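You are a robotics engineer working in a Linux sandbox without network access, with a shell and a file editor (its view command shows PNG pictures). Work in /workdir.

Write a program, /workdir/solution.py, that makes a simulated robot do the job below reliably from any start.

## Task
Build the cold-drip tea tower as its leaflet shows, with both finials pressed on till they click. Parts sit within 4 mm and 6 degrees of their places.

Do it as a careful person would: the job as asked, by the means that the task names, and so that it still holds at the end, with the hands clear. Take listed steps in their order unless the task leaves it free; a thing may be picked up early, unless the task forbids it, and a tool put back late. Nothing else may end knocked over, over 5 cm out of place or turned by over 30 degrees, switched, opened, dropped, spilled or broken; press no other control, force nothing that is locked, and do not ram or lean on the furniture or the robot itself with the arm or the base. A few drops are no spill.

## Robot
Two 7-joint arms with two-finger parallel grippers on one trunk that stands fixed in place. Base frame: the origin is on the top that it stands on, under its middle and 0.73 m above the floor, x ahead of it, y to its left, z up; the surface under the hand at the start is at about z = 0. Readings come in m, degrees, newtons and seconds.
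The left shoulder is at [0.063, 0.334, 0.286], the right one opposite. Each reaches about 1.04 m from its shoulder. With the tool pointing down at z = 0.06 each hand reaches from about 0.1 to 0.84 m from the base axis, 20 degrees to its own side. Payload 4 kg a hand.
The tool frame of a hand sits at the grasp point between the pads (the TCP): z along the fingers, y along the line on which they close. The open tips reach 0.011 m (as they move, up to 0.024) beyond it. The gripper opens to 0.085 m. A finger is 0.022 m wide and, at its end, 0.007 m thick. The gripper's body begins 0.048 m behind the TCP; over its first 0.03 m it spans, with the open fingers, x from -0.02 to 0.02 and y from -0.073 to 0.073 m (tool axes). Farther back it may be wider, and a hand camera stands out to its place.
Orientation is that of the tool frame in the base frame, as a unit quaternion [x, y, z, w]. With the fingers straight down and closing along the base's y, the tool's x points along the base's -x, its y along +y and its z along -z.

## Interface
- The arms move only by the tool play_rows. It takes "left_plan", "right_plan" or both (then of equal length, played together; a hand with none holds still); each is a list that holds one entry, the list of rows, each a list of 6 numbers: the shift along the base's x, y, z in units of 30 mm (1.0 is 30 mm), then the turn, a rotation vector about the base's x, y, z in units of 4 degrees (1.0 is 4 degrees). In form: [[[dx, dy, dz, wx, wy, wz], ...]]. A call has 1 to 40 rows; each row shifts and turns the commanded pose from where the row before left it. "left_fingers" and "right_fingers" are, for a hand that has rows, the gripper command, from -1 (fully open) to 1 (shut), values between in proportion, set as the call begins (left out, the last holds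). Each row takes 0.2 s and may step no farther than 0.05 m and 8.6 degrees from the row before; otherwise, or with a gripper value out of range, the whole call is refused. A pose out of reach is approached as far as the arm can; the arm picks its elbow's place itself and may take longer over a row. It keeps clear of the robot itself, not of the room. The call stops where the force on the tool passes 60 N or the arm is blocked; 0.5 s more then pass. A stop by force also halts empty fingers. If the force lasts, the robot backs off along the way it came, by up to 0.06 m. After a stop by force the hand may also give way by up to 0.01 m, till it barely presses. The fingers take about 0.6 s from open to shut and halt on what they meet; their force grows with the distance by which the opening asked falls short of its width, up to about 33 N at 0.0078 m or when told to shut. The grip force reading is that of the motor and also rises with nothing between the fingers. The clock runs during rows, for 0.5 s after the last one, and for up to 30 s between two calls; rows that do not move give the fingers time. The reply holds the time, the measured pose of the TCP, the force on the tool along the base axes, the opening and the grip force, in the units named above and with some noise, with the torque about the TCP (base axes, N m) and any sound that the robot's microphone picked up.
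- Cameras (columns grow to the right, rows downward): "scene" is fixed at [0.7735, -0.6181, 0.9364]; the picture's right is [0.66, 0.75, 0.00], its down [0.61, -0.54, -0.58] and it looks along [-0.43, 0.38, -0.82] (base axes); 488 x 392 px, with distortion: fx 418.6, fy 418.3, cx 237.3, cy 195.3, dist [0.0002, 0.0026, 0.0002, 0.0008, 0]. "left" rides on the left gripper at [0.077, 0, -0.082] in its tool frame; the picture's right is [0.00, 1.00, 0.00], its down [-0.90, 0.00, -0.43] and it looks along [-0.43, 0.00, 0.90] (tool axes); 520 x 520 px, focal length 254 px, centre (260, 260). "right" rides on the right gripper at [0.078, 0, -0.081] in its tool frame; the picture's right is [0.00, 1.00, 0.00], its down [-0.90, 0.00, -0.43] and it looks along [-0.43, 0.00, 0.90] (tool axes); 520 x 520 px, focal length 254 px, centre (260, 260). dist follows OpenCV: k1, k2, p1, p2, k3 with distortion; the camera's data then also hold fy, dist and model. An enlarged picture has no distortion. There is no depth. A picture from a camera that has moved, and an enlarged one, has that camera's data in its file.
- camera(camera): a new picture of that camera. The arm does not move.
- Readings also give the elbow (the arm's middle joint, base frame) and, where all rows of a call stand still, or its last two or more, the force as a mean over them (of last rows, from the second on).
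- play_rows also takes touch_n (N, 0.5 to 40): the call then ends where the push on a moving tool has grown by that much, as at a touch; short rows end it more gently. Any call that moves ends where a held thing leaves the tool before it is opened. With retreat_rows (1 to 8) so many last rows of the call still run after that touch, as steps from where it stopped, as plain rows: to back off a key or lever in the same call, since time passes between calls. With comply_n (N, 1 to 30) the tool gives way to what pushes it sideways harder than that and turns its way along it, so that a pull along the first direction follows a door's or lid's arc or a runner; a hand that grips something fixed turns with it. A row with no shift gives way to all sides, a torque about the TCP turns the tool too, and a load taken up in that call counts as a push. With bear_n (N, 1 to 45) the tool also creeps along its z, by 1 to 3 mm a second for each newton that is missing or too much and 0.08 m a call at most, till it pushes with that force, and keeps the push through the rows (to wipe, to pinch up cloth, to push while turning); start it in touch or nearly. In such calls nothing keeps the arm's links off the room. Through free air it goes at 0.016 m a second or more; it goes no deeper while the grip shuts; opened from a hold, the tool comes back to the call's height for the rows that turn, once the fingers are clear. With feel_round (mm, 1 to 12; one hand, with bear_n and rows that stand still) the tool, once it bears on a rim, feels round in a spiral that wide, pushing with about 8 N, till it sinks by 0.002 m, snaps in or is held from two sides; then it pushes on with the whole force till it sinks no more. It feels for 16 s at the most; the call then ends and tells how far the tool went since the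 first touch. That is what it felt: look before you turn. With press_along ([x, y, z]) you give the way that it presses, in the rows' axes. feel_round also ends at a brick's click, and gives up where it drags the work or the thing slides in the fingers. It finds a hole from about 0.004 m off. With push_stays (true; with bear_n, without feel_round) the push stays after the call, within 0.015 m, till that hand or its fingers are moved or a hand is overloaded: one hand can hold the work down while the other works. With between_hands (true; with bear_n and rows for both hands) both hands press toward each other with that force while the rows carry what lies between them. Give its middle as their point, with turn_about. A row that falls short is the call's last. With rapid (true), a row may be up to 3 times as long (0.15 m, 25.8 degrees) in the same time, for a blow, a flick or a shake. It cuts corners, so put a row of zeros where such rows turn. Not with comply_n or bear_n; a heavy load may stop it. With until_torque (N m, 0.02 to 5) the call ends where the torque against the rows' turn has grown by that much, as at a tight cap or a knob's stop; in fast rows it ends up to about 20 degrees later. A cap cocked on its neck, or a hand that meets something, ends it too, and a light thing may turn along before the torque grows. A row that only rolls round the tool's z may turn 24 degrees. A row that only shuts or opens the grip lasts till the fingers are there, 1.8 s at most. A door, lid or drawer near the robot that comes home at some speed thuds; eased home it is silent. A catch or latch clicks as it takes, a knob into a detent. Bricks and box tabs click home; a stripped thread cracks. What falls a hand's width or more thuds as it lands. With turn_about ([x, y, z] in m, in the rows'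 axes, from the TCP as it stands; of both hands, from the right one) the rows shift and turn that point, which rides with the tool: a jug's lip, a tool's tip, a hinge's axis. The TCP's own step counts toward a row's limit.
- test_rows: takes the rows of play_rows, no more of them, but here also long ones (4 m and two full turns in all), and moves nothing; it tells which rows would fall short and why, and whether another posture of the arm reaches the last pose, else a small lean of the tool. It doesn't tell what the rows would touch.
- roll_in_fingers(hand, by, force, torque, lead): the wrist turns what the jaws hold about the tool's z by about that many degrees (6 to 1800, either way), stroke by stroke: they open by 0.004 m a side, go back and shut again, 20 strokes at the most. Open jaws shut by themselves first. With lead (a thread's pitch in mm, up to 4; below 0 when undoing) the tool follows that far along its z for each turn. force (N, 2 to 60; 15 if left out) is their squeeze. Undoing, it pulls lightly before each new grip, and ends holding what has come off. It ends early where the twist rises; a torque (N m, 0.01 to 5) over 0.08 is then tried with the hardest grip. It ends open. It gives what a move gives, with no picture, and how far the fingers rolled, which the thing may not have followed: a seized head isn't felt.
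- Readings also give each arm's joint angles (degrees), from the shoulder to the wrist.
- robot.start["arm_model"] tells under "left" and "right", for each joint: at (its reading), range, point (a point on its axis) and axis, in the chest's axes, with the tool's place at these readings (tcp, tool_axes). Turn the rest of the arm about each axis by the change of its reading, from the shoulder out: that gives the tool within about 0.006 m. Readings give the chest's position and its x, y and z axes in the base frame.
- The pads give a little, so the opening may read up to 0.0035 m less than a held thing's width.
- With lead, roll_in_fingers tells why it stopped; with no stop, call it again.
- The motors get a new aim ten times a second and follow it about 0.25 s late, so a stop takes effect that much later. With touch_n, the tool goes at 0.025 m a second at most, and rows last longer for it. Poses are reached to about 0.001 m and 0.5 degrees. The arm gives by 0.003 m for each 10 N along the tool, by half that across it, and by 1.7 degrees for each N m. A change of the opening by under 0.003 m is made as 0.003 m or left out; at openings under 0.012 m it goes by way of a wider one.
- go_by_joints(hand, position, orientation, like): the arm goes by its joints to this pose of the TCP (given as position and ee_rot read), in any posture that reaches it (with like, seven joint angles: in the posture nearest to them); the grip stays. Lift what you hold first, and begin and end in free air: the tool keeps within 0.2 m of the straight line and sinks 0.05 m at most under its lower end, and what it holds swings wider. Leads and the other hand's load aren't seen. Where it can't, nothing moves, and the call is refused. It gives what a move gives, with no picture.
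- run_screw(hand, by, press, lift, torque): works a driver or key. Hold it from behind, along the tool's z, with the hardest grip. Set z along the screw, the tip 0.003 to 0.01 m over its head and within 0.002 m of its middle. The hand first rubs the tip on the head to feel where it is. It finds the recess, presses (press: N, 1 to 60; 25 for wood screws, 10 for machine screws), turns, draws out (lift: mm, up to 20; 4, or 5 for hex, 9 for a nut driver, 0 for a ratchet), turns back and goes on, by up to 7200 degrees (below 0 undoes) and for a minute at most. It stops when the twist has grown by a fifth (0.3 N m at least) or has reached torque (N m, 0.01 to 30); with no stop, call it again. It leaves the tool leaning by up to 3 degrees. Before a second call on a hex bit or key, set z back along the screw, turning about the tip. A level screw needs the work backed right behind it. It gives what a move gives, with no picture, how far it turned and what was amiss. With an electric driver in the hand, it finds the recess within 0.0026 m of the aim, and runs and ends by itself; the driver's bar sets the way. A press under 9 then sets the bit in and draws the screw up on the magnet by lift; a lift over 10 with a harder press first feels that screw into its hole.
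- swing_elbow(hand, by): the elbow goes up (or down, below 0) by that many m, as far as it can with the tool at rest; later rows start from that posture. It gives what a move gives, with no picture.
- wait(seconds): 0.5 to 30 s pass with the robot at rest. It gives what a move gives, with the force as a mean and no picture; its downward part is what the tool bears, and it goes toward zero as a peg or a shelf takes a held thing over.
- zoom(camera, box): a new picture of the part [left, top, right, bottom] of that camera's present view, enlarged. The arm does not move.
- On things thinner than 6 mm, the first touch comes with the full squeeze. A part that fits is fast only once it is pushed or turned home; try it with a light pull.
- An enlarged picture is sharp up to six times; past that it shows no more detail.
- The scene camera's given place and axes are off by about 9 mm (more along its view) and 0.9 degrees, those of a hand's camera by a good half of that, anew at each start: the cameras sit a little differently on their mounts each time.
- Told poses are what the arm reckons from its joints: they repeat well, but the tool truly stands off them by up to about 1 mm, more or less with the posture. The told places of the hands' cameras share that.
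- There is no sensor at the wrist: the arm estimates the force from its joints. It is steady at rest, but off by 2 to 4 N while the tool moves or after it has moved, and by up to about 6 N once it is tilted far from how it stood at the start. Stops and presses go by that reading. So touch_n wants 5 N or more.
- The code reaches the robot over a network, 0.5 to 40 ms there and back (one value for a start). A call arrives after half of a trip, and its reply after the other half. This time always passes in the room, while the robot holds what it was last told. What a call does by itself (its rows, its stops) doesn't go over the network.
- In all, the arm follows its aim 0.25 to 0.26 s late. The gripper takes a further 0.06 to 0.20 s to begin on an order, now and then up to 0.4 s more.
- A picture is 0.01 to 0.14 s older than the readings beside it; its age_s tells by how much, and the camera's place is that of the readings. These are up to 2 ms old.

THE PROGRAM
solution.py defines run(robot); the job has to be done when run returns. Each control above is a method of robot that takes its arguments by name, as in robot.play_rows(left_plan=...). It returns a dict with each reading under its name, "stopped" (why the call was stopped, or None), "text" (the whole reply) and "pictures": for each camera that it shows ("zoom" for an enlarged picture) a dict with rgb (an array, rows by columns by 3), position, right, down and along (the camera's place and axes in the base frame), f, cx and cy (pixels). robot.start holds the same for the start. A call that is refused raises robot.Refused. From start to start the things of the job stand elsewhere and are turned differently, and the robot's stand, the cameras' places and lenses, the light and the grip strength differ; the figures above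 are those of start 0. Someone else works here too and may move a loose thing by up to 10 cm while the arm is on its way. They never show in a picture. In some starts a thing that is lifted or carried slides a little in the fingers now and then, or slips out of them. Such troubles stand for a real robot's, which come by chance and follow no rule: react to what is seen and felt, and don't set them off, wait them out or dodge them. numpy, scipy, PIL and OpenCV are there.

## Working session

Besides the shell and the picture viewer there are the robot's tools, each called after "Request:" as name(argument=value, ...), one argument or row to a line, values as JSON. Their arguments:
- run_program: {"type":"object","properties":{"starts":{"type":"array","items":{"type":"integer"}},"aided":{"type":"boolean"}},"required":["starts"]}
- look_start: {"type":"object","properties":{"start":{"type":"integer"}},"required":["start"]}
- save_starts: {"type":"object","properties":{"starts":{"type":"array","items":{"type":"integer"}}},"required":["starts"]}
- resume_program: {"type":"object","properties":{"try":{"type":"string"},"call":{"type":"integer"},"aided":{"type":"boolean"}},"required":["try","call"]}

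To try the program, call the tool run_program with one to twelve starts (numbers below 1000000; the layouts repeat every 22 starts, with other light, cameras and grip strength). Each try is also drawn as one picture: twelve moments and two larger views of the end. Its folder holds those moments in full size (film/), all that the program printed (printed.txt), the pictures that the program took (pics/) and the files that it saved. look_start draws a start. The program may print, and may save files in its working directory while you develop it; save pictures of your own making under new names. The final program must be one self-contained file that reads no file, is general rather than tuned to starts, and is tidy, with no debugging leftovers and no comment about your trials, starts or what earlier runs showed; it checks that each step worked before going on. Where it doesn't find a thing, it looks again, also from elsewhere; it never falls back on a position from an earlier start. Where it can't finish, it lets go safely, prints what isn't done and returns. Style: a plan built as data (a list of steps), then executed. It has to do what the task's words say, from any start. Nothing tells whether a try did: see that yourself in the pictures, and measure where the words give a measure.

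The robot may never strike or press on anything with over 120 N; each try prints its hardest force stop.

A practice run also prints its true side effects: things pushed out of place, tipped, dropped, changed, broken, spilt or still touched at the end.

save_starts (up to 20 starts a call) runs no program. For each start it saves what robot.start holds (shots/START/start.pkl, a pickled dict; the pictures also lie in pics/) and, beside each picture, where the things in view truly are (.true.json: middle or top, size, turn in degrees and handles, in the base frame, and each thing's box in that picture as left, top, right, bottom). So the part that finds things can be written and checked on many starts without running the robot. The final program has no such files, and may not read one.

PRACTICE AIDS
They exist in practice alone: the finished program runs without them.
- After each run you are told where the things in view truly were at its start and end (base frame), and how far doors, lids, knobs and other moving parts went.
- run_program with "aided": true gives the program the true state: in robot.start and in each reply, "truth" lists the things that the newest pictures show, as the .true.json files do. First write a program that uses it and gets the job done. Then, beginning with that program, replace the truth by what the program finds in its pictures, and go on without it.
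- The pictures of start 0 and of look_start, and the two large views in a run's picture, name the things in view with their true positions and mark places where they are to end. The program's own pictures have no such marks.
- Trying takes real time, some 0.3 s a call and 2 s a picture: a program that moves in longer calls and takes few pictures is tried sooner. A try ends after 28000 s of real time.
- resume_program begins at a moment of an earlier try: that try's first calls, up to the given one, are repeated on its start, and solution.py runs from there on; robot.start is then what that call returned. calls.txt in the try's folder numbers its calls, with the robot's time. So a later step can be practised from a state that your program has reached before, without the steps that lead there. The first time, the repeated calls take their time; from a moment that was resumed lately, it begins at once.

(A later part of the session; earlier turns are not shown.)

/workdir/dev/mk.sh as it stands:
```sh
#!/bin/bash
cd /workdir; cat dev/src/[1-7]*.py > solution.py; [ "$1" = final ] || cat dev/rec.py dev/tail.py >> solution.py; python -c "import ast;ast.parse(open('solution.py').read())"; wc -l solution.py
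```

```bash
cd /workdir/dev; cat src/70_job.py
```

```text
# ---------------------------------------------------------------- doing the job

TOUCH = 8                     # newtons that count as a touch
PLAIN = 0.35                  # the least quality of a fit that counts as seeing a thing
ATTEMPTS = 10                 # how often a step may be begun
# Where each hand looks to take in the table: along and across its front edge.
LOOKOUTS = {"left": ((560, -130), (300, -130), (60, -200), (90, -480)),
            "right": ((130, -480), (320, -480), (330, -200), (620, -250), (560, -500))}
# From where a hand looks at one spot: turn, tilt and distance.
ROUND_VIEWS = ((-100, 0, 250), (-40, -25, 270), (0, 0, 370), (40, 25, 270), (100, 0, 250))
# Where a part is offered to its seat, one after the other: along and across the hand's heading.
OFFERS = ((0, 0), (0, 0), (2, 0), (-2, 0), (0, 1.5), (0, -1.5))


class Builder:
    """The skills that the plan's steps call for."""

    def __init__(self, robot):
        self.rig = Rig(robot)
        self.bench = Bench(self.rig.arms)
        self.pressed = []

    # -------- moving

    def check_hold(self, arm):
        if arm.held and arm.opening < arm.held.kind.width - 6:
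            thing, arm.held = arm.held, None
            raise Missing(thing)

    def arrive(self, arm, goal, reply):
        """Check that a move has ended at its goal, with the part still in the fingers."""
        if reply["stopped"]:
            self.rig.call("wait", seconds=1)
        self.check_hold(arm)
        if np.linalg.norm(arm.pose[:3] - goal[:3]) > 5:
            raise Setback(f"the {arm.name} hand was held up: {reply['stopped'] or 'out of reach'}")

    def go(self, arm, goal, opening=None, clear_of=0):
        """Travel to a pose, clear of all that is known and of a height over the table."""
        blocks = self.bench.obstacles(arm, parked=False) + [carpet(clear_of)]
        self.raise_elbow(arm, blocks)
        try:
            poses = route(arm, goal, max(arm.opening, opening or 0), blocks)
        except NoPath:
            arm.barred.append(goal)
            raise
        self.arrive(arm, goal, self.rig.play(arm, poses, opening))
        self.raise_elbow(arm, blocks)

    def raise_elbow(self, arm, blocks):
        """Put an elbow that has drifted aside up again, if the hand has room to stray meanwhile."""
        if abs(arm.joints[2]) > 30:
            poses, elbows = arm.unfolding()
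            stray = np.linalg.norm(poses[:, :3] - poses[0, :3], axis=1).max()
            if arm.clearance(poses, arm.opening, blocks, elbows, True).min() > min(20 + stray, 55):
                goal = arm.pose
                self.arrive(arm, goal, self.rig.unfold(arm, goal))

    def slide(self, arm, goal, **options):
        self.arrive(arm, goal, self.rig.line(arm, goal, **options))

    def rise(self, arm, height):
        self.slide(arm, raised(pose_of(arm.aim), height), stride=10)

    def lower(self, arm, goal, force=TOUCH):
        """Go down towards a pose till the hand, or what it holds, bears on something."""
        self.rig.line(arm, goal, stride=3, touch_n=force)
        self.check_hold(arm)

    def park(self, arm, clear_of=0):
        pose = self.bench.park_pose(arm)
        if np.linalg.norm(arm.pose[:3] - pose[:3]) > 10:
            self.go(arm, pose, clear_of=clear_of)

    def use(self, arm, clear_of=0):
        """Leave the table to one arm."""
        self.park(self.bench.other(arm), clear_of)

    def overlook(self, arm, pose, heights, opening=None):
        """Go to the first of these heights over a pose at which the hand has room."""
        poses = np.array([raised(pose, height) for height in heights])
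        costs = awkwardness(arm, poses, opening or arm.opening, 0, self.bench.obstacles(arm))
        self.go(arm, poses[np.argmax(costs < 5) if costs.min() < 5 else -1], opening)

    # -------- finding

    def visit(self, arm, looks, clear_of):
        """Go to these looks (point, turn, tilt, distance), as far as the arm can, and take a picture at each."""
        self.use(arm, clear_of)
        for look in looks:
            with contextlib.suppress(NoPath):
                self.go(arm, vantage(self.bench, arm, *look, clear_of), None if arm.held else FULL_OPENING, clear_of)
                yield self.rig.picture(arm)

    def scan_table(self, turn, clear_of):
        return [view for arm in self.rig.arms for view in self.visit(
            arm, [(placed(self.bench.edge, [*spot, 0]), turn, 0, 450) for spot in LOOKOUTS[arm.name]], clear_of)]

    def get_ready(self):
        """Raise the arms, find the table, the leaflet and the base, gauge the cameras and find the parts."""
        bench, rig = self.bench, self.rig
        for arm in rig.arms:
            if arm.pose[2] < 340:
                self.slide(arm, raised(arm.pose, 340 - arm.pose[2]))
        for arm in rig.arms:
            rig.unfold(arm, bench.park_pose(arm))
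        left, right = rig.arms
        self.go(left, left.from_polar([400, -20, 420, 0, 0]))
        views = [rig.picture(left), rig.picture(right)]
        bench.edge = Survey(views, bench.fixtures()).table_edge()
        for turn in (0, 50, -50):
            views += self.scan_table(turn, 280)
            survey = Survey(views, bench.fixtures())
            bench.edge = survey.table_edge()
            found = [survey.candidates(kind, kind.stances[0], bench.on_table(GRID), 1) for kind in (LEAFLET, BASE)]
            if all(best and best[0][0] > 0.25 for best in found):
                bench.leaflet, bench.base = (best[0][1] for best in found)
                break
        else:
            raise Setback("the base and the leaflet were not found")
        for arm in reversed(rig.arms):
            views += self.gauge_camera(arm)
        for reach in (60, 10):
            fit(views, [bench.leaflet], sliding(reach, 3), MAST)
        self.take_stock(views, slice(1))
        self.search(left)
        bench.holders += [Thing(REST, frame_at(shelf.foot * [1, 1, 0], shelf.heading))
                          for shelf in bench.loose if shelf.kind is SHELF]

    def gauge_camera(self, arm):
        """Look at the base from all round to learn how the camera sits; the wide views taken for it."""
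        base = self.bench.base
        for _ in range(3):
            wide, close, arm.mount = [], [], np.eye(4)
            for view in self.visit(arm, [(base.foot, *wish) for wish in ROUND_VIEWS], LOOSE_HEIGHT):
                wide.append(view)
                close.append(self.rig.picture(arm, base.points, 25))
            if len(wide) > 2:
                match_readings(arm, wide)
                if calibrate(arm, wide + close, base, self.bench.fixtures()) > 0.55:
                    return wide
            self.find_tower(arm)
        raise Setback(f"the {arm.name} camera could not be gauged")

    def find_tower(self, arm):
        """Find the base anew near its last place, and with it all that stands on it."""
        bench, base = self.bench, self.bench.base
        top = max(LOOSE_HEIGHT, *(thing.points[:, 2].max() for thing in bench.tower()))
        views = list(self.visit(arm, [(base.foot, turn, 0, top + 260) for turn in (-70, 0, 70)], top))
        near = np.linalg.norm(GRID - base.foot, axis=2) < 160
        for _, found in Survey(views, bench.fixtures()).candidates(BASE, BASE.stances[0], near, 2):
            turn = wrap(2 * (found.heading - base.heading)) / 2
            change = frame_at(found.foot, base.heading + turn) @ np.linalg.inv(base.frame)
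            if self.fit_tower(views, change, sliding(14, 6)):
                return

    def fit_tower(self, views, change, freedoms):
        """Fit the tower, moved by a change, to these views; whether they plainly show it, and it is left there."""
        tower = [Thing(thing.kind, change @ thing.frame) for thing in self.bench.tower()]
        if fit(views, tower, freedoms, self.bench.fixtures()) < PLAIN:
            return False
        for thing, seen in zip(self.bench.tower(), tower):
            thing.frame = seen.frame
        return True

    def wanted(self):
        """The kinds of the parts that are still needed and have no known place."""
        kinds = [step.kind for step in PLAN if step.action == "seat"] + [RACK]
        for thing in self.bench.things() + [arm.held for arm in self.rig.arms if arm.held]:
            if thing.kind in kinds:
                kinds.remove(thing.kind)
        return kinds

    def take_stock(self, views, stances):
        """Add the wanted parts that these views show."""
        bench = self.bench
        blocks = bench.fixtures() + [block for thing in bench.tower() for block in thing.blocks()]
        survey = Survey(views, blocks)
        allowed = bench.on_table(GRID) & np.all([block.distance(GRID + UP * 10) > 4 for block in blocks], axis=0)
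        for thing in survey.find(self.wanted(), allowed, bench.things(), stances):
            (bench.holders if thing.kind is RACK else bench.loose).append(thing)

    def search(self, arm, near=None):
        """Look for the wanted parts: round the place where one was last seen, then all over the table."""
        views = []
        if near is not None:
            views += self.visit(arm, [(near * [1, 1, 0], turn, 0, 360) for turn in (-70, 0, 70)], LOOSE_HEIGHT)
            self.take_stock(views, slice(None))
        for turn in (50, -50):
            if set(self.wanted()) - {RACK}:
                views += self.scan_table(turn, LOOSE_HEIGHT)
                self.take_stock(views, slice(None))

    def screens(self, thing):
        """The blocks that may hide a thing from a camera."""
        return self.bench.fixtures() + solid_blocks(other for other in self.bench.things() if other is not thing)

    def sight(self, arm, thing, reach, earlier=()):
        """Look closely at a loose part and put its place right; the view that was taken."""
        before, view = thing.frame, self.rig.picture(arm, thing.points, reach + 4)
        if fit_loose([*earlier, view], thing, reach, self.screens(thing)) < PLAIN:
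            thing.frame = before
            raise Missing(thing)
        return view

    def check_neighbours(self, arm, thing):
        """Make sure that the tall parts round one are still where the hand's way takes them to be."""
        near = [other for other in self.bench.loose if other is not thing and other.kind.height > 40
                and np.linalg.norm(other.foot - thing.foot) < 220]
        view = near and self.rig.picture(arm)
        for other in near:
            blocks = self.screens(other)
            if shown_share(view, other, blocks) > 0.6 and fit([view], [other.copy()], sliding(6), blocks) < 0.45:
                self.sight(arm, other, 9)

    # -------- picking

    def pick(self, arm, thing, grasp):
        """Take a part by this grasp and lift it clear; False if the look from above calls for a new choice."""
        rig, rise, opening = self.rig, lift_height(thing), ready_opening(thing.kind)
        hold, expected = np.linalg.inv(thing.frame) @ tool_frame(grasp), thing.points
        self.use(arm)
        self.overlook(arm, grasp, np.linspace(max(rise, 160 - grasp[2]), rise, 4), opening)
        self.sight(arm, thing, 9)
        if np.linalg.norm(thing.points - expected, axis=1).max() > 5:
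            return False
        self.check_neighbours(arm, thing)
        self.slide(arm, raised(pose_of(thing.frame @ hold), rise), stride=5, touch_n=TOUCH)
        view = self.sight(arm, thing, 4)
        self.slide(arm, raised(pose_of(thing.frame @ hold), rise))
        self.slide(arm, pose_of(thing.frame @ hold), stride=5, touch_n=TOUCH)
        self.sight(arm, thing, 1.5, [view])
        self.slide(arm, pose_of(thing.frame @ hold))
        rig.fingers(arm, 0)
        if abs(arm.opening - thing.kind.width) > 4.5:
            rig.fingers(arm, opening)
            raise Missing(thing)
        self.bench.loose.remove(thing)
        arm.take(thing)
        self.rise(arm, rise)
        return True

    def let_go(self, arm):
        """Open the fingers and rise clear of the part."""
        thing, arm.held = arm.held, None
        self.rig.fingers(arm, ready_opening(thing.kind))
        self.rise(arm, lift_height(thing) - 10)

    def put_down(self, arm, pose):
        """Lower the held part at a pose till it rests, and leave it there."""
        thing = arm.held
        self.go(arm, raised(pose, lift_height(Thing(thing.kind, tool_frame(pose) @ arm.grip))))
        self.lower(arm, raised(pose, -4))
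        thing.frame = resting(thing)
        self.bench.loose.append(thing)
        self.let_go(arm)

    def shift(self, things, seat):
        """Stand up or move one of these parts, none of which can be brought to the seat as it is."""
        ways = list(filter(None, (best_shift(self.bench, thing, seat) for thing in things)))
        if not ways:
            raise Setback(f"the {things[0].kind.name} cannot be reached")
        _, thing, arm, grasp, pose = min(ways, key=lambda way: way[0])
        if self.pick(arm, thing, grasp):
            self.put_down(arm, pose)

    def fetch(self, step):
        """Get the part of a step into a hand that can seat it."""
        for _ in range(8):
            things, seat = [thing for thing in self.bench.loose if thing.kind is step.kind], self.bench.seat(step)
            if not things:
                raise Setback(f"no {step.kind.name} was found")
            way = best_way(self.bench, things, seat)
            if way is None:
                self.shift(things, seat)
            elif self.pick(way[2], way[1], way[3]):
                return way[2]
        raise Setback(f"the {step.kind.name} was not picked up")

    # -------- seating

    def sight_tower(self, arm, reach, earlier=()):
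        """Look at the tower and put its place right; this view and the earlier ones."""
        points = np.vstack([thing.points for thing in self.bench.tower()])
        views = [*earlier, self.rig.picture(arm, points, reach + 4)]
        freedoms, change = sliding(reach, reach / 3), frame_at(-UP * self.bench.base.foot[2])
        if earlier:
            freedoms, change = freedoms + [[0, 0, 1, 0, 0, 0]], np.eye(4)
        if not self.fit_tower(views, change, freedoms):
            raise Missing(self.bench.base)
        return views

    def line_up(self, arm, step):
        """See the seat from both sides, then hold the part just over it; the pose in which the part will sit."""
        bench, thing = self.bench, arm.held
        poses, costs = placement_costs(bench, arm, thing, arm.grip, bench.seat(step))
        if not np.isfinite(costs.min()):
            arm.barred.append(pose_of(arm.source))
            self.put_down(arm, pose_of(arm.source))
            raise Setback(f"the {thing.kind.name} cannot be seated as it was held")
        choice, low, views = costs.argmin(), thing.kind.plunge + 25, []
        high = max(max(part.points[:, 2].max() for part in bench.tower()) + 25 - step.z, low + 25)
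        aside = level(poses[choice, 3] + 90) * (80 if thing.kind.slab else 35)
        aside *= np.sign(aside @ (arm.pose - poses[choice])[:3])
        for shift, height in ((aside, high), (-aside, low + 15)):
            with contextlib.suppress(NoPath):
                self.overlook(arm, shifted(poses[choice], shift), np.linspace(height, low + 10, 4))
                views = self.sight_tower(arm, 3 if views else 8, views)
        self.go(arm, raised(placements(thing.kind, arm.grip, bench.seat(step))[choice], low))
        views = self.sight_tower(arm, 2 if views else 8, views)
        views.append(self.rig.picture(arm, np.vstack([thing.points, thing.points - UP * (low + 10)]), 4))
        fit_held(views[-1], arm)
        for support in bench.supports(step).values():
            fit(views, [support], sliding(1.5, 0.5 * bool(support.kind.slab)), self.screens(support))
        return placements(thing.kind, arm.grip, bench.seat(step))[choice]

    def offer(self, arm, step, along, across):
        """Lower the held part onto its seat, so far off the seen place; whether it went all the way down."""
        goal = self.line_up(arm, step)
        goal = shifted(goal, along * level(goal[3]) + across * level(goal[3] + 90))
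        lowest = self.bench.seat(step)[2, 3] + min(step.kind.plunge / 2, 4)
        self.slide(arm, raised(goal, step.kind.plunge + 10))
        for force in (TOUCH, 14):
            self.lower(arm, raised(goal, -force * 0.6), force)
            if arm.held.foot[2] > lowest:
                fit_held(self.rig.picture(arm, arm.held.points, 12), arm)
            if arm.held.foot[2] <= lowest:
                return True
        self.rise(arm, lowest + step.kind.plunge + 25 - arm.held.foot[2])
        return False

    def seat(self, step):
        """Bring a part to its seat, lower it by feel, let go and look at it."""
        if step not in self.bench.built:
            arm = next((arm for arm in self.rig.arms if arm.held), None) or self.fetch(step)
            if not any(self.offer(arm, step, *offset) for offset in OFFERS):
                self.put_down(arm, pose_of(arm.source))
                raise Setback(f"the {step.kind.name} did not go down onto its seat")
            self.bench.built[step] = Thing(step.kind, self.bench.seat(step))
            self.let_go(arm)
        self.inspect(self.busy_arm(), step)

    def inspect(self, arm, step):
        """Make sure that a part sits in its place, with looks from elsewhere if the first one leaves a doubt."""
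        bench, thing = self.bench, self.bench.built[step]
        looks = self.visit(arm, [(thing.middle, turn, 0, 220) for turn in (-60, 60)], LOOSE_HEIGHT)
        for view in itertools.chain([None], looks):
            if view:
                self.sight_tower(arm, 6)
            expected, close = thing.frame, self.rig.picture(arm, thing.points, 10)
            quality = fit([close], [thing], sliding(5, bool(thing.kind.slab)), self.screens(thing))
            if quality > PLAIN and np.linalg.norm(thing.foot - expected[:3, 3]) < 3:
                return
            thing.frame = expected
        del bench.built[step]
        raise Missing(thing)

    def press(self, step):
        """Press a finial home with the tips of the shut fingers, till it clicks."""
        bench, rig = self.bench, self.rig
        seated = next(done for done in bench.built if done.kind is FINIAL and done.x == step.x)
        finial = bench.built[seated]

        def on_top(heading):
            return pose_with([0, 0, finger_tip(0)], finial.foot + UP * FINIAL.height, heading, 0)

        poses = np.array([on_top(heading) for heading in range(0, 360, 15)])
        costs = np.array([awkwardness(arm, poses, 0, 30, bench.obstacles(arm, finial))
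                          + 2 * (arm is not self.busy_arm()) for arm in rig.arms])
        which, choice = np.unravel_index(costs.argmin(), costs.shape)
        arm = rig.arms[which]
        self.use(arm)
        self.go(arm, raised(poses[choice], 30), 0)
        self.sight_tower(arm, 4)
        self.inspect(arm, seated)
        pose = on_top(poses[choice, 3])
        self.go(arm, raised(pose, 30), 0)
        for force in (18, 26, 34):
            if rig.snaps == len(self.pressed):
                self.slide(arm, raised(pose, 6))
                rig.line(arm, raised(pose, -force), stride=1.2, touch_n=force)
        self.slide(arm, raised(pose, 30))
        if rig.snaps == len(self.pressed):
            raise Setback("the finial did not click")
        self.pressed.append(step)
        rig.snaps = len(self.pressed)
        finial.frame = frame_at(UP * (step.z - seated.z)) @ finial.frame

    # -------- the whole

    def busy_arm(self):
        """The arm that is farther from where it waits."""
        return max(self.rig.arms, key=lambda arm: np.linalg.norm(arm.pose[:3] - self.bench.park_pose(arm)[:3]))

    def recover(self, setback):
        """Get the hands into free air and the knowledge of the table right again."""
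        bench, arm, near = self.bench, self.busy_arm(), None
        if arm.pose[2] < LOOSE_HEIGHT + 30:
            self.rig.line(arm, raised(arm.pose, 60), stride=5, touch_n=15)
        if isinstance(setback, NoPath):
            self.park(arm)
        elif isinstance(setback, Missing) and setback.thing is bench.base:
            self.find_tower(arm)
        elif isinstance(setback, Missing):
            near = setback.thing.middle
            bench.loose = [thing for thing in bench.loose if thing is not setback.thing]
        if not arm.held:
            self.search(arm, near)

    def carry_out(self, plan):
        """Do the steps in their order, going back to one whose part has come off; those that are not done."""
        done, begun, setback = set(), dict.fromkeys(plan, 0), None
        while to_do := [step for step in plan if step not in done or step.action == "seat"
                        and step not in self.bench.built]:
            step = to_do[0]
            begun[step] += 1
            if begun[step] > ATTEMPTS:
                break
            try:
                if setback:
                    self.recover(setback)
                getattr(self, step.action)(step)
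                done.add(step)
                setback = None
                for arm in self.rig.arms:
                    arm.barred.clear()
            except Setback as trouble:
                print(f"{step}: {trouble}")
                setback = trouble
        return to_do

    def stand_back(self):
        """Put back whatever is still held and take both hands away."""
        for arm in sorted(self.rig.arms, key=lambda arm: arm is not self.busy_arm()):
            for _ in range(2):
                with contextlib.suppress(Setback):
                    if arm.held:
                        self.put_down(arm, pose_of(arm.source))
                    self.park(arm)


def run(robot):
    builder, to_do = Builder(robot), PLAN
    try:
        builder.get_ready()
        to_do = builder.carry_out(PLAN)
    except Setback as setback:
        print(f"Could not begin: {setback}")
    builder.stand_back()
    print("Not done: " + "; ".join(map(str, to_do)) if to_do else "The tower is built.")
```

```bash
cd /workdir/dev; cat rec.py tail.py lg.py held.py t13.py ed.py; ls ..; ls ../tries 2>/dev/null | tail -30
```

```text
import pickle as _pk, time as _tm
class _Rec:
    def __init__(s,robot): s._r=robot; s.start=robot.start; s.Refused=robot.Refused; s.log=[]; s.n=0; s.t0=_tm.time()
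    def __getattr__(s,name):
        def f(**kw):
            try: r=getattr(s._r,name)(**kw)
            except s.Refused as e:
                s.log.append((name,kw,str(e))); raise
            q=dict(r); q['pictures']={k:{**p,'rgb':cv2.imencode('.png',np.ascontiguousarray(p['rgb']))[1]} for k,p in r.get('pictures',{}).items()}
            s.log.append((name,kw,q)); return r
        return f
    def save(s): _pk.dump((s.start,s.log),open('log.pkl','wb'))

# ---- dev only
_run=run; _LOG=[]
def _wrap_fit():
    global fit
    f0=fit
    def fit(views,things,freedoms,blocks):
        b=[t.frame.copy() for t in things]; q=f0(views,things,freedoms,blocks)
        fr=sys._getframe(1)
        while fr.f_code.co_name in('fit_loose','fit_best','fit_tower','<listcomp>'): fr=fr.f_back
        who=fr.f_code.co_name
        if who!='find': _R.log.append(('fit',dict(who=who,q=q,kinds=[t.kind.name for t in things],before=b,after=[t.frame.copy() for t in things],freedoms=np.array(freedoms,float),views=[v.n for v in views],blocks=[(x.frame,x.half,x.round) for x in blocks]),None))
        return q
import sys,traceback
def run(robot):
    global _R
    _R=_Rec(robot); _wrap_fit()
    p0=Rig.picture
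    def picture(s,arm,around=None,margin=0):
        v=p0(s,arm,around,margin); v.n=len(_R.log)-1
        _R.log.append(('view',dict(n=v.n,mount=arm.mount.copy(),held=arm.held and (arm.held.kind.name,arm.held.frame.copy())),None)); return v
    Rig.picture=picture
    def mark(name):
        m=getattr(Builder,name)
        def w(s,*a,**k):
            b=s.bench
            _R.log.append(('mark',dict(name=name,arg=str(a[0]) if a and isinstance(a[0],(Step,Exception)) else '',things=[(t.kind.name,t.frame.copy()) for t in b.things()],nbuilt=len(b.built),held=[(x.name,x.held.kind.name,x.held.frame.copy()) for x in b.arms if x.held],edge=b.edge,leaflet=b.leaflet and b.leaflet.frame,mounts={x.name:x.mount.copy() for x in b.arms}),None))
            try: return m(s,*a,**k)
            except Setback as e:
                if name in('seat','press','get_ready','recover'): _R.log.append(('setback',dict(text=str(e),where=[f'{f.name}' for f in traceback.extract_tb(e.__traceback__) if f.name!='w']),None))
                raise
        setattr(Builder,name,w)
    for n in ('get_ready','seat','press','recover','pick','line_up','let_go','shift','search','put_down','find_tower','stand_back','lower'):
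        if hasattr(Builder,n): mark(n)
    try: _run(_R)
    finally:
        _R.save(); print('t',[r['time'] for _,_,r in _R.log if isinstance(r,dict) and 'time' in r][-1],'real',round(_tm.time()-_R.t0))
from ov import *
KINDS={k.name:k for k in [BASE,FLASK,WALNUT,SHELF,BREW,BASKET,BRASS,FINIAL,WATER,LID,NEEDLE,RACK,REST,LEAFLET]}
def read(run):
    return pickle.load(open(glob.glob(f'/workdir/runs/{run}/log.pkl')[0],'rb'))
class Log:
    def __init__(s,run):
        s.run=run; s.st,s.log=read(run); s.arms={h:Arm(h,s.st) for h in ('left','right')}
    def state(s,i):
        """arms as after entry i"""
        for n,kw,r in s.log[i::-1]:
            if isinstance(r,dict) and 'left_position' in r:
                for a in s.arms.values(): a.held=None; a.read(r)
                return r
    def bench(s,i):
        s.state(i); b=Bench(list(s.arms.values()))
        for n,kw,r in s.log[i::-1]:
            if n=='mark':
                b.edge=kw['edge']; b.leaflet=None if kw['leaflet'] is None else Thing(LEAFLET,kw['leaflet'])
                th=[Thing(KINDS[k],f) for k,f in kw['things']]; b.base=th[0] if th else None; b.loose=th[1:]
                for h,m in kw['mounts'].items(): s.arms[h].mount=m
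                break
        return b
    def view(s,n):
        name,kw,r=s.log[n]; s.state(n); a=s.arms[kw['camera']]; info=s.log[n+1][1]; a.mount=info['mount']
        v=View(decode(r['pictures']['zoom' if name=='zoom' else kw['camera']]),a); v.n=n; v.truth=r.get('truth',[]); v.zoom=name=='zoom'
        v.held=info['held'] and Thing(KINDS[info['held'][0]],info['held'][1]); v.load=v.held.blocks() if v.held else []
        return v
    def show(s,a=0,b=None):
        for i,(n,kw,r) in list(enumerate(s.log))[a:b]:
            if n=='view': continue
            if n=='mark': print(i,'##',kw['name'],kw['arg'])
            elif n=='setback': print(i,'!!',kw)
            elif n=='fit':
                d=np.linalg.inv(kw['before'][0])@kw['after'][0]
                print(i,'   fit',kw['who'],kw['kinds'][0],len(kw['kinds']),'q %.2f'%kw['q'],(kw['after'][0]-kw['before'][0])[:3,3].round(1),vec(d)[3:].round(1))
            elif isinstance(r,str): print(i,n,'REFUSED',r[:200])
            elif n in('camera','zoom'): print(i,n,kw['camera'],kw.get('box',''))
            else:
                h=kw.get('hand') or ('left' if 'left_plan' in kw else 'right'); s.state(i); A=s.arms[h]
                opt={k:v for k,v in kw.items() if not k.endswith('plan') and k not in('position','orientation','like','hand')}
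                ex=[l for l in r['text'].split('\n') if any(w in l for w in('reach','heard','felt','sank','went','meet'))]
                print(i,n[:4],h[0],len(kw.get(h+'_plan',[[]])[0]),{k[-7:]:np.round(v,2).tolist() for k,v in opt.items()} or '','t%.0f'%r['time'],A.pose.round(1),'o%.1f'%A.opening,'f',A.force.round(0),'q3 %.0f'%A.joints[2],(r['stopped'] or '')[:50],[e[:260] for e in ex] or '')
def full_bench(L,i):
    b=L.bench(i); kw=next(kw for n,kw,r in L.log[i::-1] if n=='mark'); nbuilt=kw['nbuilt']
    th=b.loose; steps=[s for s in PLAN if s.action=='seat']
    b.built=dict(zip(steps,th[:nbuilt])); rest=th[nbuilt:]; b.holders=[t for t in rest if t.kind in(RACK,REST)]; b.loose=[t for t in rest if t.kind not in(RACK,REST)]
    return b
def marks(L,name,arg=''): return [i for i,(n,kw,r) in enumerate(L.log) if n=='mark' and kw['name']==name and arg in kw['arg']]
if __name__=='__main__':
    L=Log(sys.argv[1]); L.show(*[int(x) for x in sys.argv[2:]])
from lg import *
def near(truth,th):
    c=[t for t in truth if t['name'] in NAMES and NAMES[t['name']].name==th.kind.name]
    if not c: return None
    return min(c,key=lambda t:np.linalg.norm(np.array(t['centre'])*1000-th.middle))
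def f1(v): return '('+' '.join('%.1f'%x for x in v)+')'
def report(run,only=None):
    L=Log(run); line=''; truth=[]; lines=[]
    for i,(n,kw,r) in enumerate(L.log):
        if isinstance(r,dict) and r.get('truth'): truth=r['truth']
        if n=='mark' and kw['name'] in('seat','press'):
            lines.append(line); line='%d %s:'%(i,kw['arg'][9:].replace('seat the ','').replace(' column','').replace('(first)','1').replace('(second)','2')[:18]); first=True
        if n=='mark' and kw['name']=='line_up': first=True
        if n=='mark' and kw['name']=='lower' and first and kw['held']:
            first=False
            h,k,f=kw['held'][0]; base=Thing(BASE,kw['things'][0][1]); t=near(truth,base)
            if t: d=base.foot-np.array(t['centre'])*1000; line+=' | %s base%s %.1f°'%(h[0],f1([d[0],d[1],base.foot[2]]),wrap(2*(base.heading-t['yaw']))/2)
            # held error at the last fit_held
            j=max((j for j in range(i) if L.log[j][0]=='fit' and L.log[j][1]['who']=='fit_held'),default=None)
            if j and i-j<12:
                js=[x for x in range(j-3,j+1) if L.log[x][0]=='fit']; qs=[L.log[x][1]['q'] for x in js]; w=int(np.argmax(np.subtract(qs,[0,.03,.04,.09][:len(qs)])))
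                th=Thing(KINDS[k],L.log[js[w]][1]['after'][0]); th0=Thing(KINDS[k],L.log[js[w]][1]['before'][0]); t=near(truth,th)
                if t: c=np.array(t['centre'])*1000; line+=' h%d q%.2f err%s slip%.0f tl%.0f'%(w,qs[w],f1(th.middle-c),np.linalg.norm(th0.middle-c),t['tilt'])
        if n=='fit' and kw['who']=='inspect': line+=' insp q%.2f %.1f'%(kw['q'],np.linalg.norm((kw['after'][0]-kw['before'][0])[:3,3]))
        if n=='play_rows' and 'touch_n' in kw: 
            h='left' if 'left_plan' in kw else 'right'
            if r['stopped']: line+=' S%d@%.0f'%(kw['touch_n'],r[h+'_position'][2]*1000)
        if isinstance(r,dict) and 'heard' in r.get('text',''): line+=' '+[l for l in r['text'].split('\n') if 'heard' in l][0][7:]
        if n=='setback': line+=' !!'+kw['text'][-30:]
    lines.append(line)
    for l in lines:
        if l and (only is None or only(l)): print(l)
if __name__=='__main__':
    odd=lambda l: '!!' in l or l.count('|')>1 or l.count('insp')>1 or 'S14' in l or 'thud' in l or any(h in l for h in(' h1',' h2',' h3'))
    args=[a for a in sys.argv[1:] if a!='-a']
    for a in args:
      for run in sorted(glob.glob('/workdir/runs/'+a+'/log.pkl')):
        run=run.split('/')[-2]; print('=====',run); report(run,None if '-a' in sys.argv else odd)
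from t17 import *
for run in sorted(glob.glob('/workdir/runs/0[12][890]_*/log.pkl')):
    run=run.split('/')[-2]; L=Log(run); m=marks(L,'seat','finial')
    if not m or 'nbuilt' not in L.log[m[0]][1]: continue
    b=full_bench(L,m[0]); tl,t=true_leaflet(L); b.leaflet.frame=tl.frame@frame_at([-10,0,17.3]); seat=b.seat(PLAN[9]); print(run)
    for th in [t for t in b.loose if t.kind is FINIAL]:
        out=''; t0=time.time()
        for k in range(3):
            if w:=best_way(b,[th],seat): out+=' seat %.1f %s %s'%(w[0],w[2].name,w[3][3:]); break
            w=best_shift(b,th,seat)
            if not w: out+=' NONE'; break
            out+=' shift %.1f %s %s -> %s'%(w[0],w[2].name,w[3].round(),w[4].round()); th.frame=tool_frame(w[4])@grip_of(w[3],th); th.frame=resting(th)
        print('  ',out,'%.1fs'%(time.time()-t0))
def sub(p,a,b):
    p='/workdir/dev/src/'+p; s=open(p).read(); assert s.count(a)==1,(p,a,s.count(a)); open(p,'w').write(s.replace(a,b))
def cut(p,a,b,new):
    p='/workdir/dev/src/'+p; s=open(p).read(); assert s.count(a)==1,(p,a,s.count(a)); i=s.index(a); j=s.index(b,i) if b else len(s); open(p,'w').write(s[:i]+new+s[j:])
dev
pics
runs
shots
solution.py
start0
```

```bash
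cd /workdir/dev; cat t17.py ov.py layouts.py; ls ../runs | tail -20; ./mk.sh
```

```text
from lg import *
def true_leaflet(L):
    for r in [L.st]+[r for _,_,r in L.log if isinstance(r,dict)]:
        for t in r.get('truth',[]):
            if t['name']=='leaflet': return Thing(LEAFLET,frame_at(np.array(t['centre'])*1000,t['yaw']+90,-60)),t
def survey_views(L):
    end=marks(L,'seat')[0]; vs=[L.view(kw['n']) for n,kw,r in L.log[:end] if n=='view']; b=full_bench(L,end)
    for a in b.arms: match_readings(a,[v for v in vs if v.arm is a and not v.zoom])
    return [v for v in vs if not v.zoom],b
if __name__=='__main__':
  ims=[]
  for run in sorted(glob.glob('/workdir/runs/0[12][890]_*/log.pkl')):
    run=run.split('/')[-2]; L=Log(run); tl,t=true_leaflet(L); kw=L.log[marks(L,'seat')[0]][1]
    print(run,vec(np.linalg.inv(tl.frame)@kw['leaflet']).round(1),t.get('size'),t['tilt'])
    if run=='020_start23':
        vs,b=survey_views(L)
        for v in vs[:12]:
            im=v.rgb[:,:,::-1].copy(); draw_thing(v,im,tl); draw_thing(v,im,b.leaflet,col=(0,0,255)); ims.append(cv2.resize(im,(380,380),interpolation=cv2.INTER_AREA))
  sheet(ims,4)
import sys,glob,pickle,json,time; sys.path.insert(0,'/workdir/dev')
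from layouts import *
def corners(b):
    if b.round: P=np.vstack([circle(b.half[0],z,count=32) for z in (-b.half[2],b.half[2])])
    else: P=np.array(list(itertools.product(*[(-h,h) for h in b.half])))
    return placed(b.frame,P)
def draw_blocks(v,im,blocks,col=(0,255,0),k=1):
    for b in blocks:
        P=corners(b); P=P[within(v.frame,P)[:,2]>3]
        if len(P)<3: continue
        uv=np.clip((v.project(P)+0.5)*k-0.5,-3000,3000)
        cv2.polylines(im,[cv2.convexHull((uv*16).astype(np.int32))],True,col,1,cv2.LINE_AA,4)
def old_view(name,st,mount):
    d=pickle.load(open(name+'.pkl','rb')); h='left' if 'left_position' in d['tool'] else 'right'
    a=Arm(h,st); a.read(d['tool']); a.mount=mount; d['rgb']=cv2.imread(name+'.png')[:,:,::-1]; v=View(d,a); v.truth=d['truth']; return v
def sheet(ims,c,fn='/workdir/dev/a.png'):
    ims=list(ims)
    while len(ims)%c: ims.append(ims[0]*0)
    cv2.imwrite(fn,np.vstack([np.hstack(ims[i:i+c]) for i in range(0,len(ims),c)]))
ALL=dict(NAMES); ALL.update({'column rack':RACK,'shelf rest':REST})
def decode(p): return {**p,'rgb':cv2.imdecode(p['rgb'],1)}
def true_things(T):
    out=[]
    for t in T:
        if t['name'] in ALL:
            k=ALL[t['name']]; c=np.array(t['centre'])*1000.
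            f=frame_at(c,t['yaw']+180,t['tilt']) if t['tilt']>30 else frame_at(c,t['yaw'])
            f[:3,3]=c-f[:3,2]*k.height/2
            if k in (RACK,REST): f[2,3]=0
            th=Thing(k,f)
            if not any(o.kind is k and np.linalg.norm(o.foot-th.foot)<8 for o in out): out.append(th)
    return out
def load(run):
    st,log=pickle.load(open(glob.glob(f'/workdir/runs/{run}/log.pkl')[0],'rb'))
    arms={h:Arm(h,st) for h in ('left','right')}; views=[]; T=list(st.get('truth',[])); phase='survey'
    for name,kw,r in log:
        if name=='calib': phase='calib'
        if not isinstance(r,dict): continue
        for a in arms.values():
            if a.name+'_position' in r: a.read(r)
        T+=r.get('truth',[])
        if name in ('camera','zoom') and kw['camera']!='scene':
            v=View(decode(r['pictures']['zoom' if name=='zoom' else kw['camera']]),arms[kw['camera']]); v.phase=phase; v.zoom=name=='zoom'; views.append(v)
    return st,arms,views,true_things(T),T
def vec(f): return np.r_[f[:3,3],Rotation.from_matrix(f[:3,:3]).as_rotvec(degrees=True)]
def draw_thing(v,im,thing,blocks=[],col=(0,255,0),k=1,off=(0,0)):
    P,_=visible_outline(thing,v.eye,blocks+v.fingers)
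    for u in (v.project(P)+0.5)*k-0.5-off:
        if abs(u).max()<5000: cv2.circle(im,tuple((u*16).astype(int).tolist()),12,col,-1,cv2.LINE_AA,4)
def crop(v,thing,S=380,blocks=[],col=(0,255,0),pad=1.25,gain=1.3,others=[]):
    P=placed(thing.frame,surface_points(thing.kind)); u=np.clip(v.project(P),0,520); c=(u.min(0)+u.max(0))/2; w=max((u.max(0)-u.min(0)).max()*pad,10); k=S/w; off=(c+0.5)*k-0.5-S/2
    im=cv2.warpAffine(v.rgb[:,:,::-1].astype("u1"),np.array([[k,0,0.5*k-0.5-off[0]],[0,k,0.5*k-0.5-off[1]]]),(S,S),flags=cv2.INTER_CUBIC)
    im=np.clip(im*float(gain),0,255).astype('u1').copy()
    if col: draw_thing(v,im,thing,blocks,col,k,off)
    for o,c2 in others: draw_thing(v,im,o,blocks,c2,k,off)
    return im
np.set_printoptions(suppress=True,precision=2,linewidth=200)
import json,pickle,glob,numpy as np,time
src=''.join(open(f).read() for f in sorted(glob.glob('/workdir/dev/src/[1-7]*.py')))
exec(compile(src,'src','exec'))
NAMES={'tower base':BASE,'drip flask':FLASK,'walnut column':WALNUT,'brass column':BRASS,'tower shelf':SHELF,'short brew glass':BREW,'leaf basket':BASKET,'tall water glass':WATER,'tank lid':LID,'drip needle':NEEDLE,'tower finial':FINIAL}
def thing_of(t):
    k=NAMES[t['name']]; c=np.array(t['centre'])*1000.
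    f=frame_at(c,t['yaw']+180,t['tilt']) if t['tilt']>30 else frame_at(c,t['yaw'])
    f[:3,3]=c-f[:3,2]*k.height/2
    return Thing(k,f)
def truth_of(s):
    th={}
    for c in ['scene','left','right']:
        for t in json.load(open(f'/workdir/shots/{s}/pics/000_{c}.true.json'))['things']:
            th[(t['name'],tuple(t['centre']))]=t
    return list(th.values())
def holders_of(loose):
    n=[t for t in loose if t.kind is NEEDLE][0]; cols=[t for t in loose if t.kind in (WALNUT,BRASS)]
    h=heading_of(n.frame[:3,0]); c=n.foot*[1,1,0]-level(h)*73
    sh=[t for t in loose if t.kind is SHELF]
    return [Thing(RACK,frame_at(c,h)),Thing(REST,frame_at((sh[0].foot+sh[1].foot)/2*[1,1,0],heading_of(sh[0].frame[:3,0])))]
def bench_of(s):
    st=pickle.load(open(f'/workdir/shots/{s}/start.pkl','rb')); b=Bench([Arm('left',st),Arm('right',st)])
    T=truth_of(s); th=[thing_of(t) for t in T if t['name'] in NAMES]
    b.base=[t for t in th if t.kind is BASE][0]; b.loose=[t for t in th if t.kind is not BASE]; b.holders=holders_of(b.loose)
    a=0 if b.holders[0].foot[1]>0 else -45
    b.edge=frame_at(level(a+90)*390,a)
    for t in T:
        if t['name']=='leaflet':
            h=t['yaw']+90; b.leaflet=frame_at(np.array(t['centre'])*[1000,1000,0]-level(h)*96.5,h)
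    return b
if __name__=='__main__':
  for s in range(22):
    b=bench_of(s); out=[]; t0=time.time()
    if s==3:
        for t in truth_of(s):
            if t['name']=='column rack': print(t,b.holders[0].foot)
        for t in b.loose:
            if t.kind in (WALNUT,BRASS,NEEDLE): print(t.kind.name,placed(np.linalg.inv(b.holders[0].frame),t.foot).round(1))
    for st in PLAN:
        if st.action!='seat': continue
        c=[t for t in b.loose if t.kind is st.kind]
        if not c: out.append(st.kind.name[:4]+':?'); b.built[st]=Thing(st.kind,b.seat(st)); continue
        w=sorted([(w[0][0],i,w[0]) for i,t in enumerate(c) for w in [ways(b,t,b.seat(st))] if w])
        i=w[0][1] if w else 0
        out.append(st.kind.name[:4]+(':%s%d/%.1f'%(w[0][2][1].name[0],w[0][2][2][4],w[0][0]) if w else ':NONE'))
        b.loose.remove(c[i]); b.built[st]=Thing(st.kind,b.seat(st))
    print(s,' '.join(out),'%.0fs'%(time.time()-t0))
018_start22
018_start24
018_start25
018_start26
018_start27
018_start28
019_start22
019_start24
020_start23
020_start25
020_start26
020_start27
020_start28
020_start29
020_start30
020_start31
020_start32
020_start33
020_start34
020_start35
1834 solution.py
```

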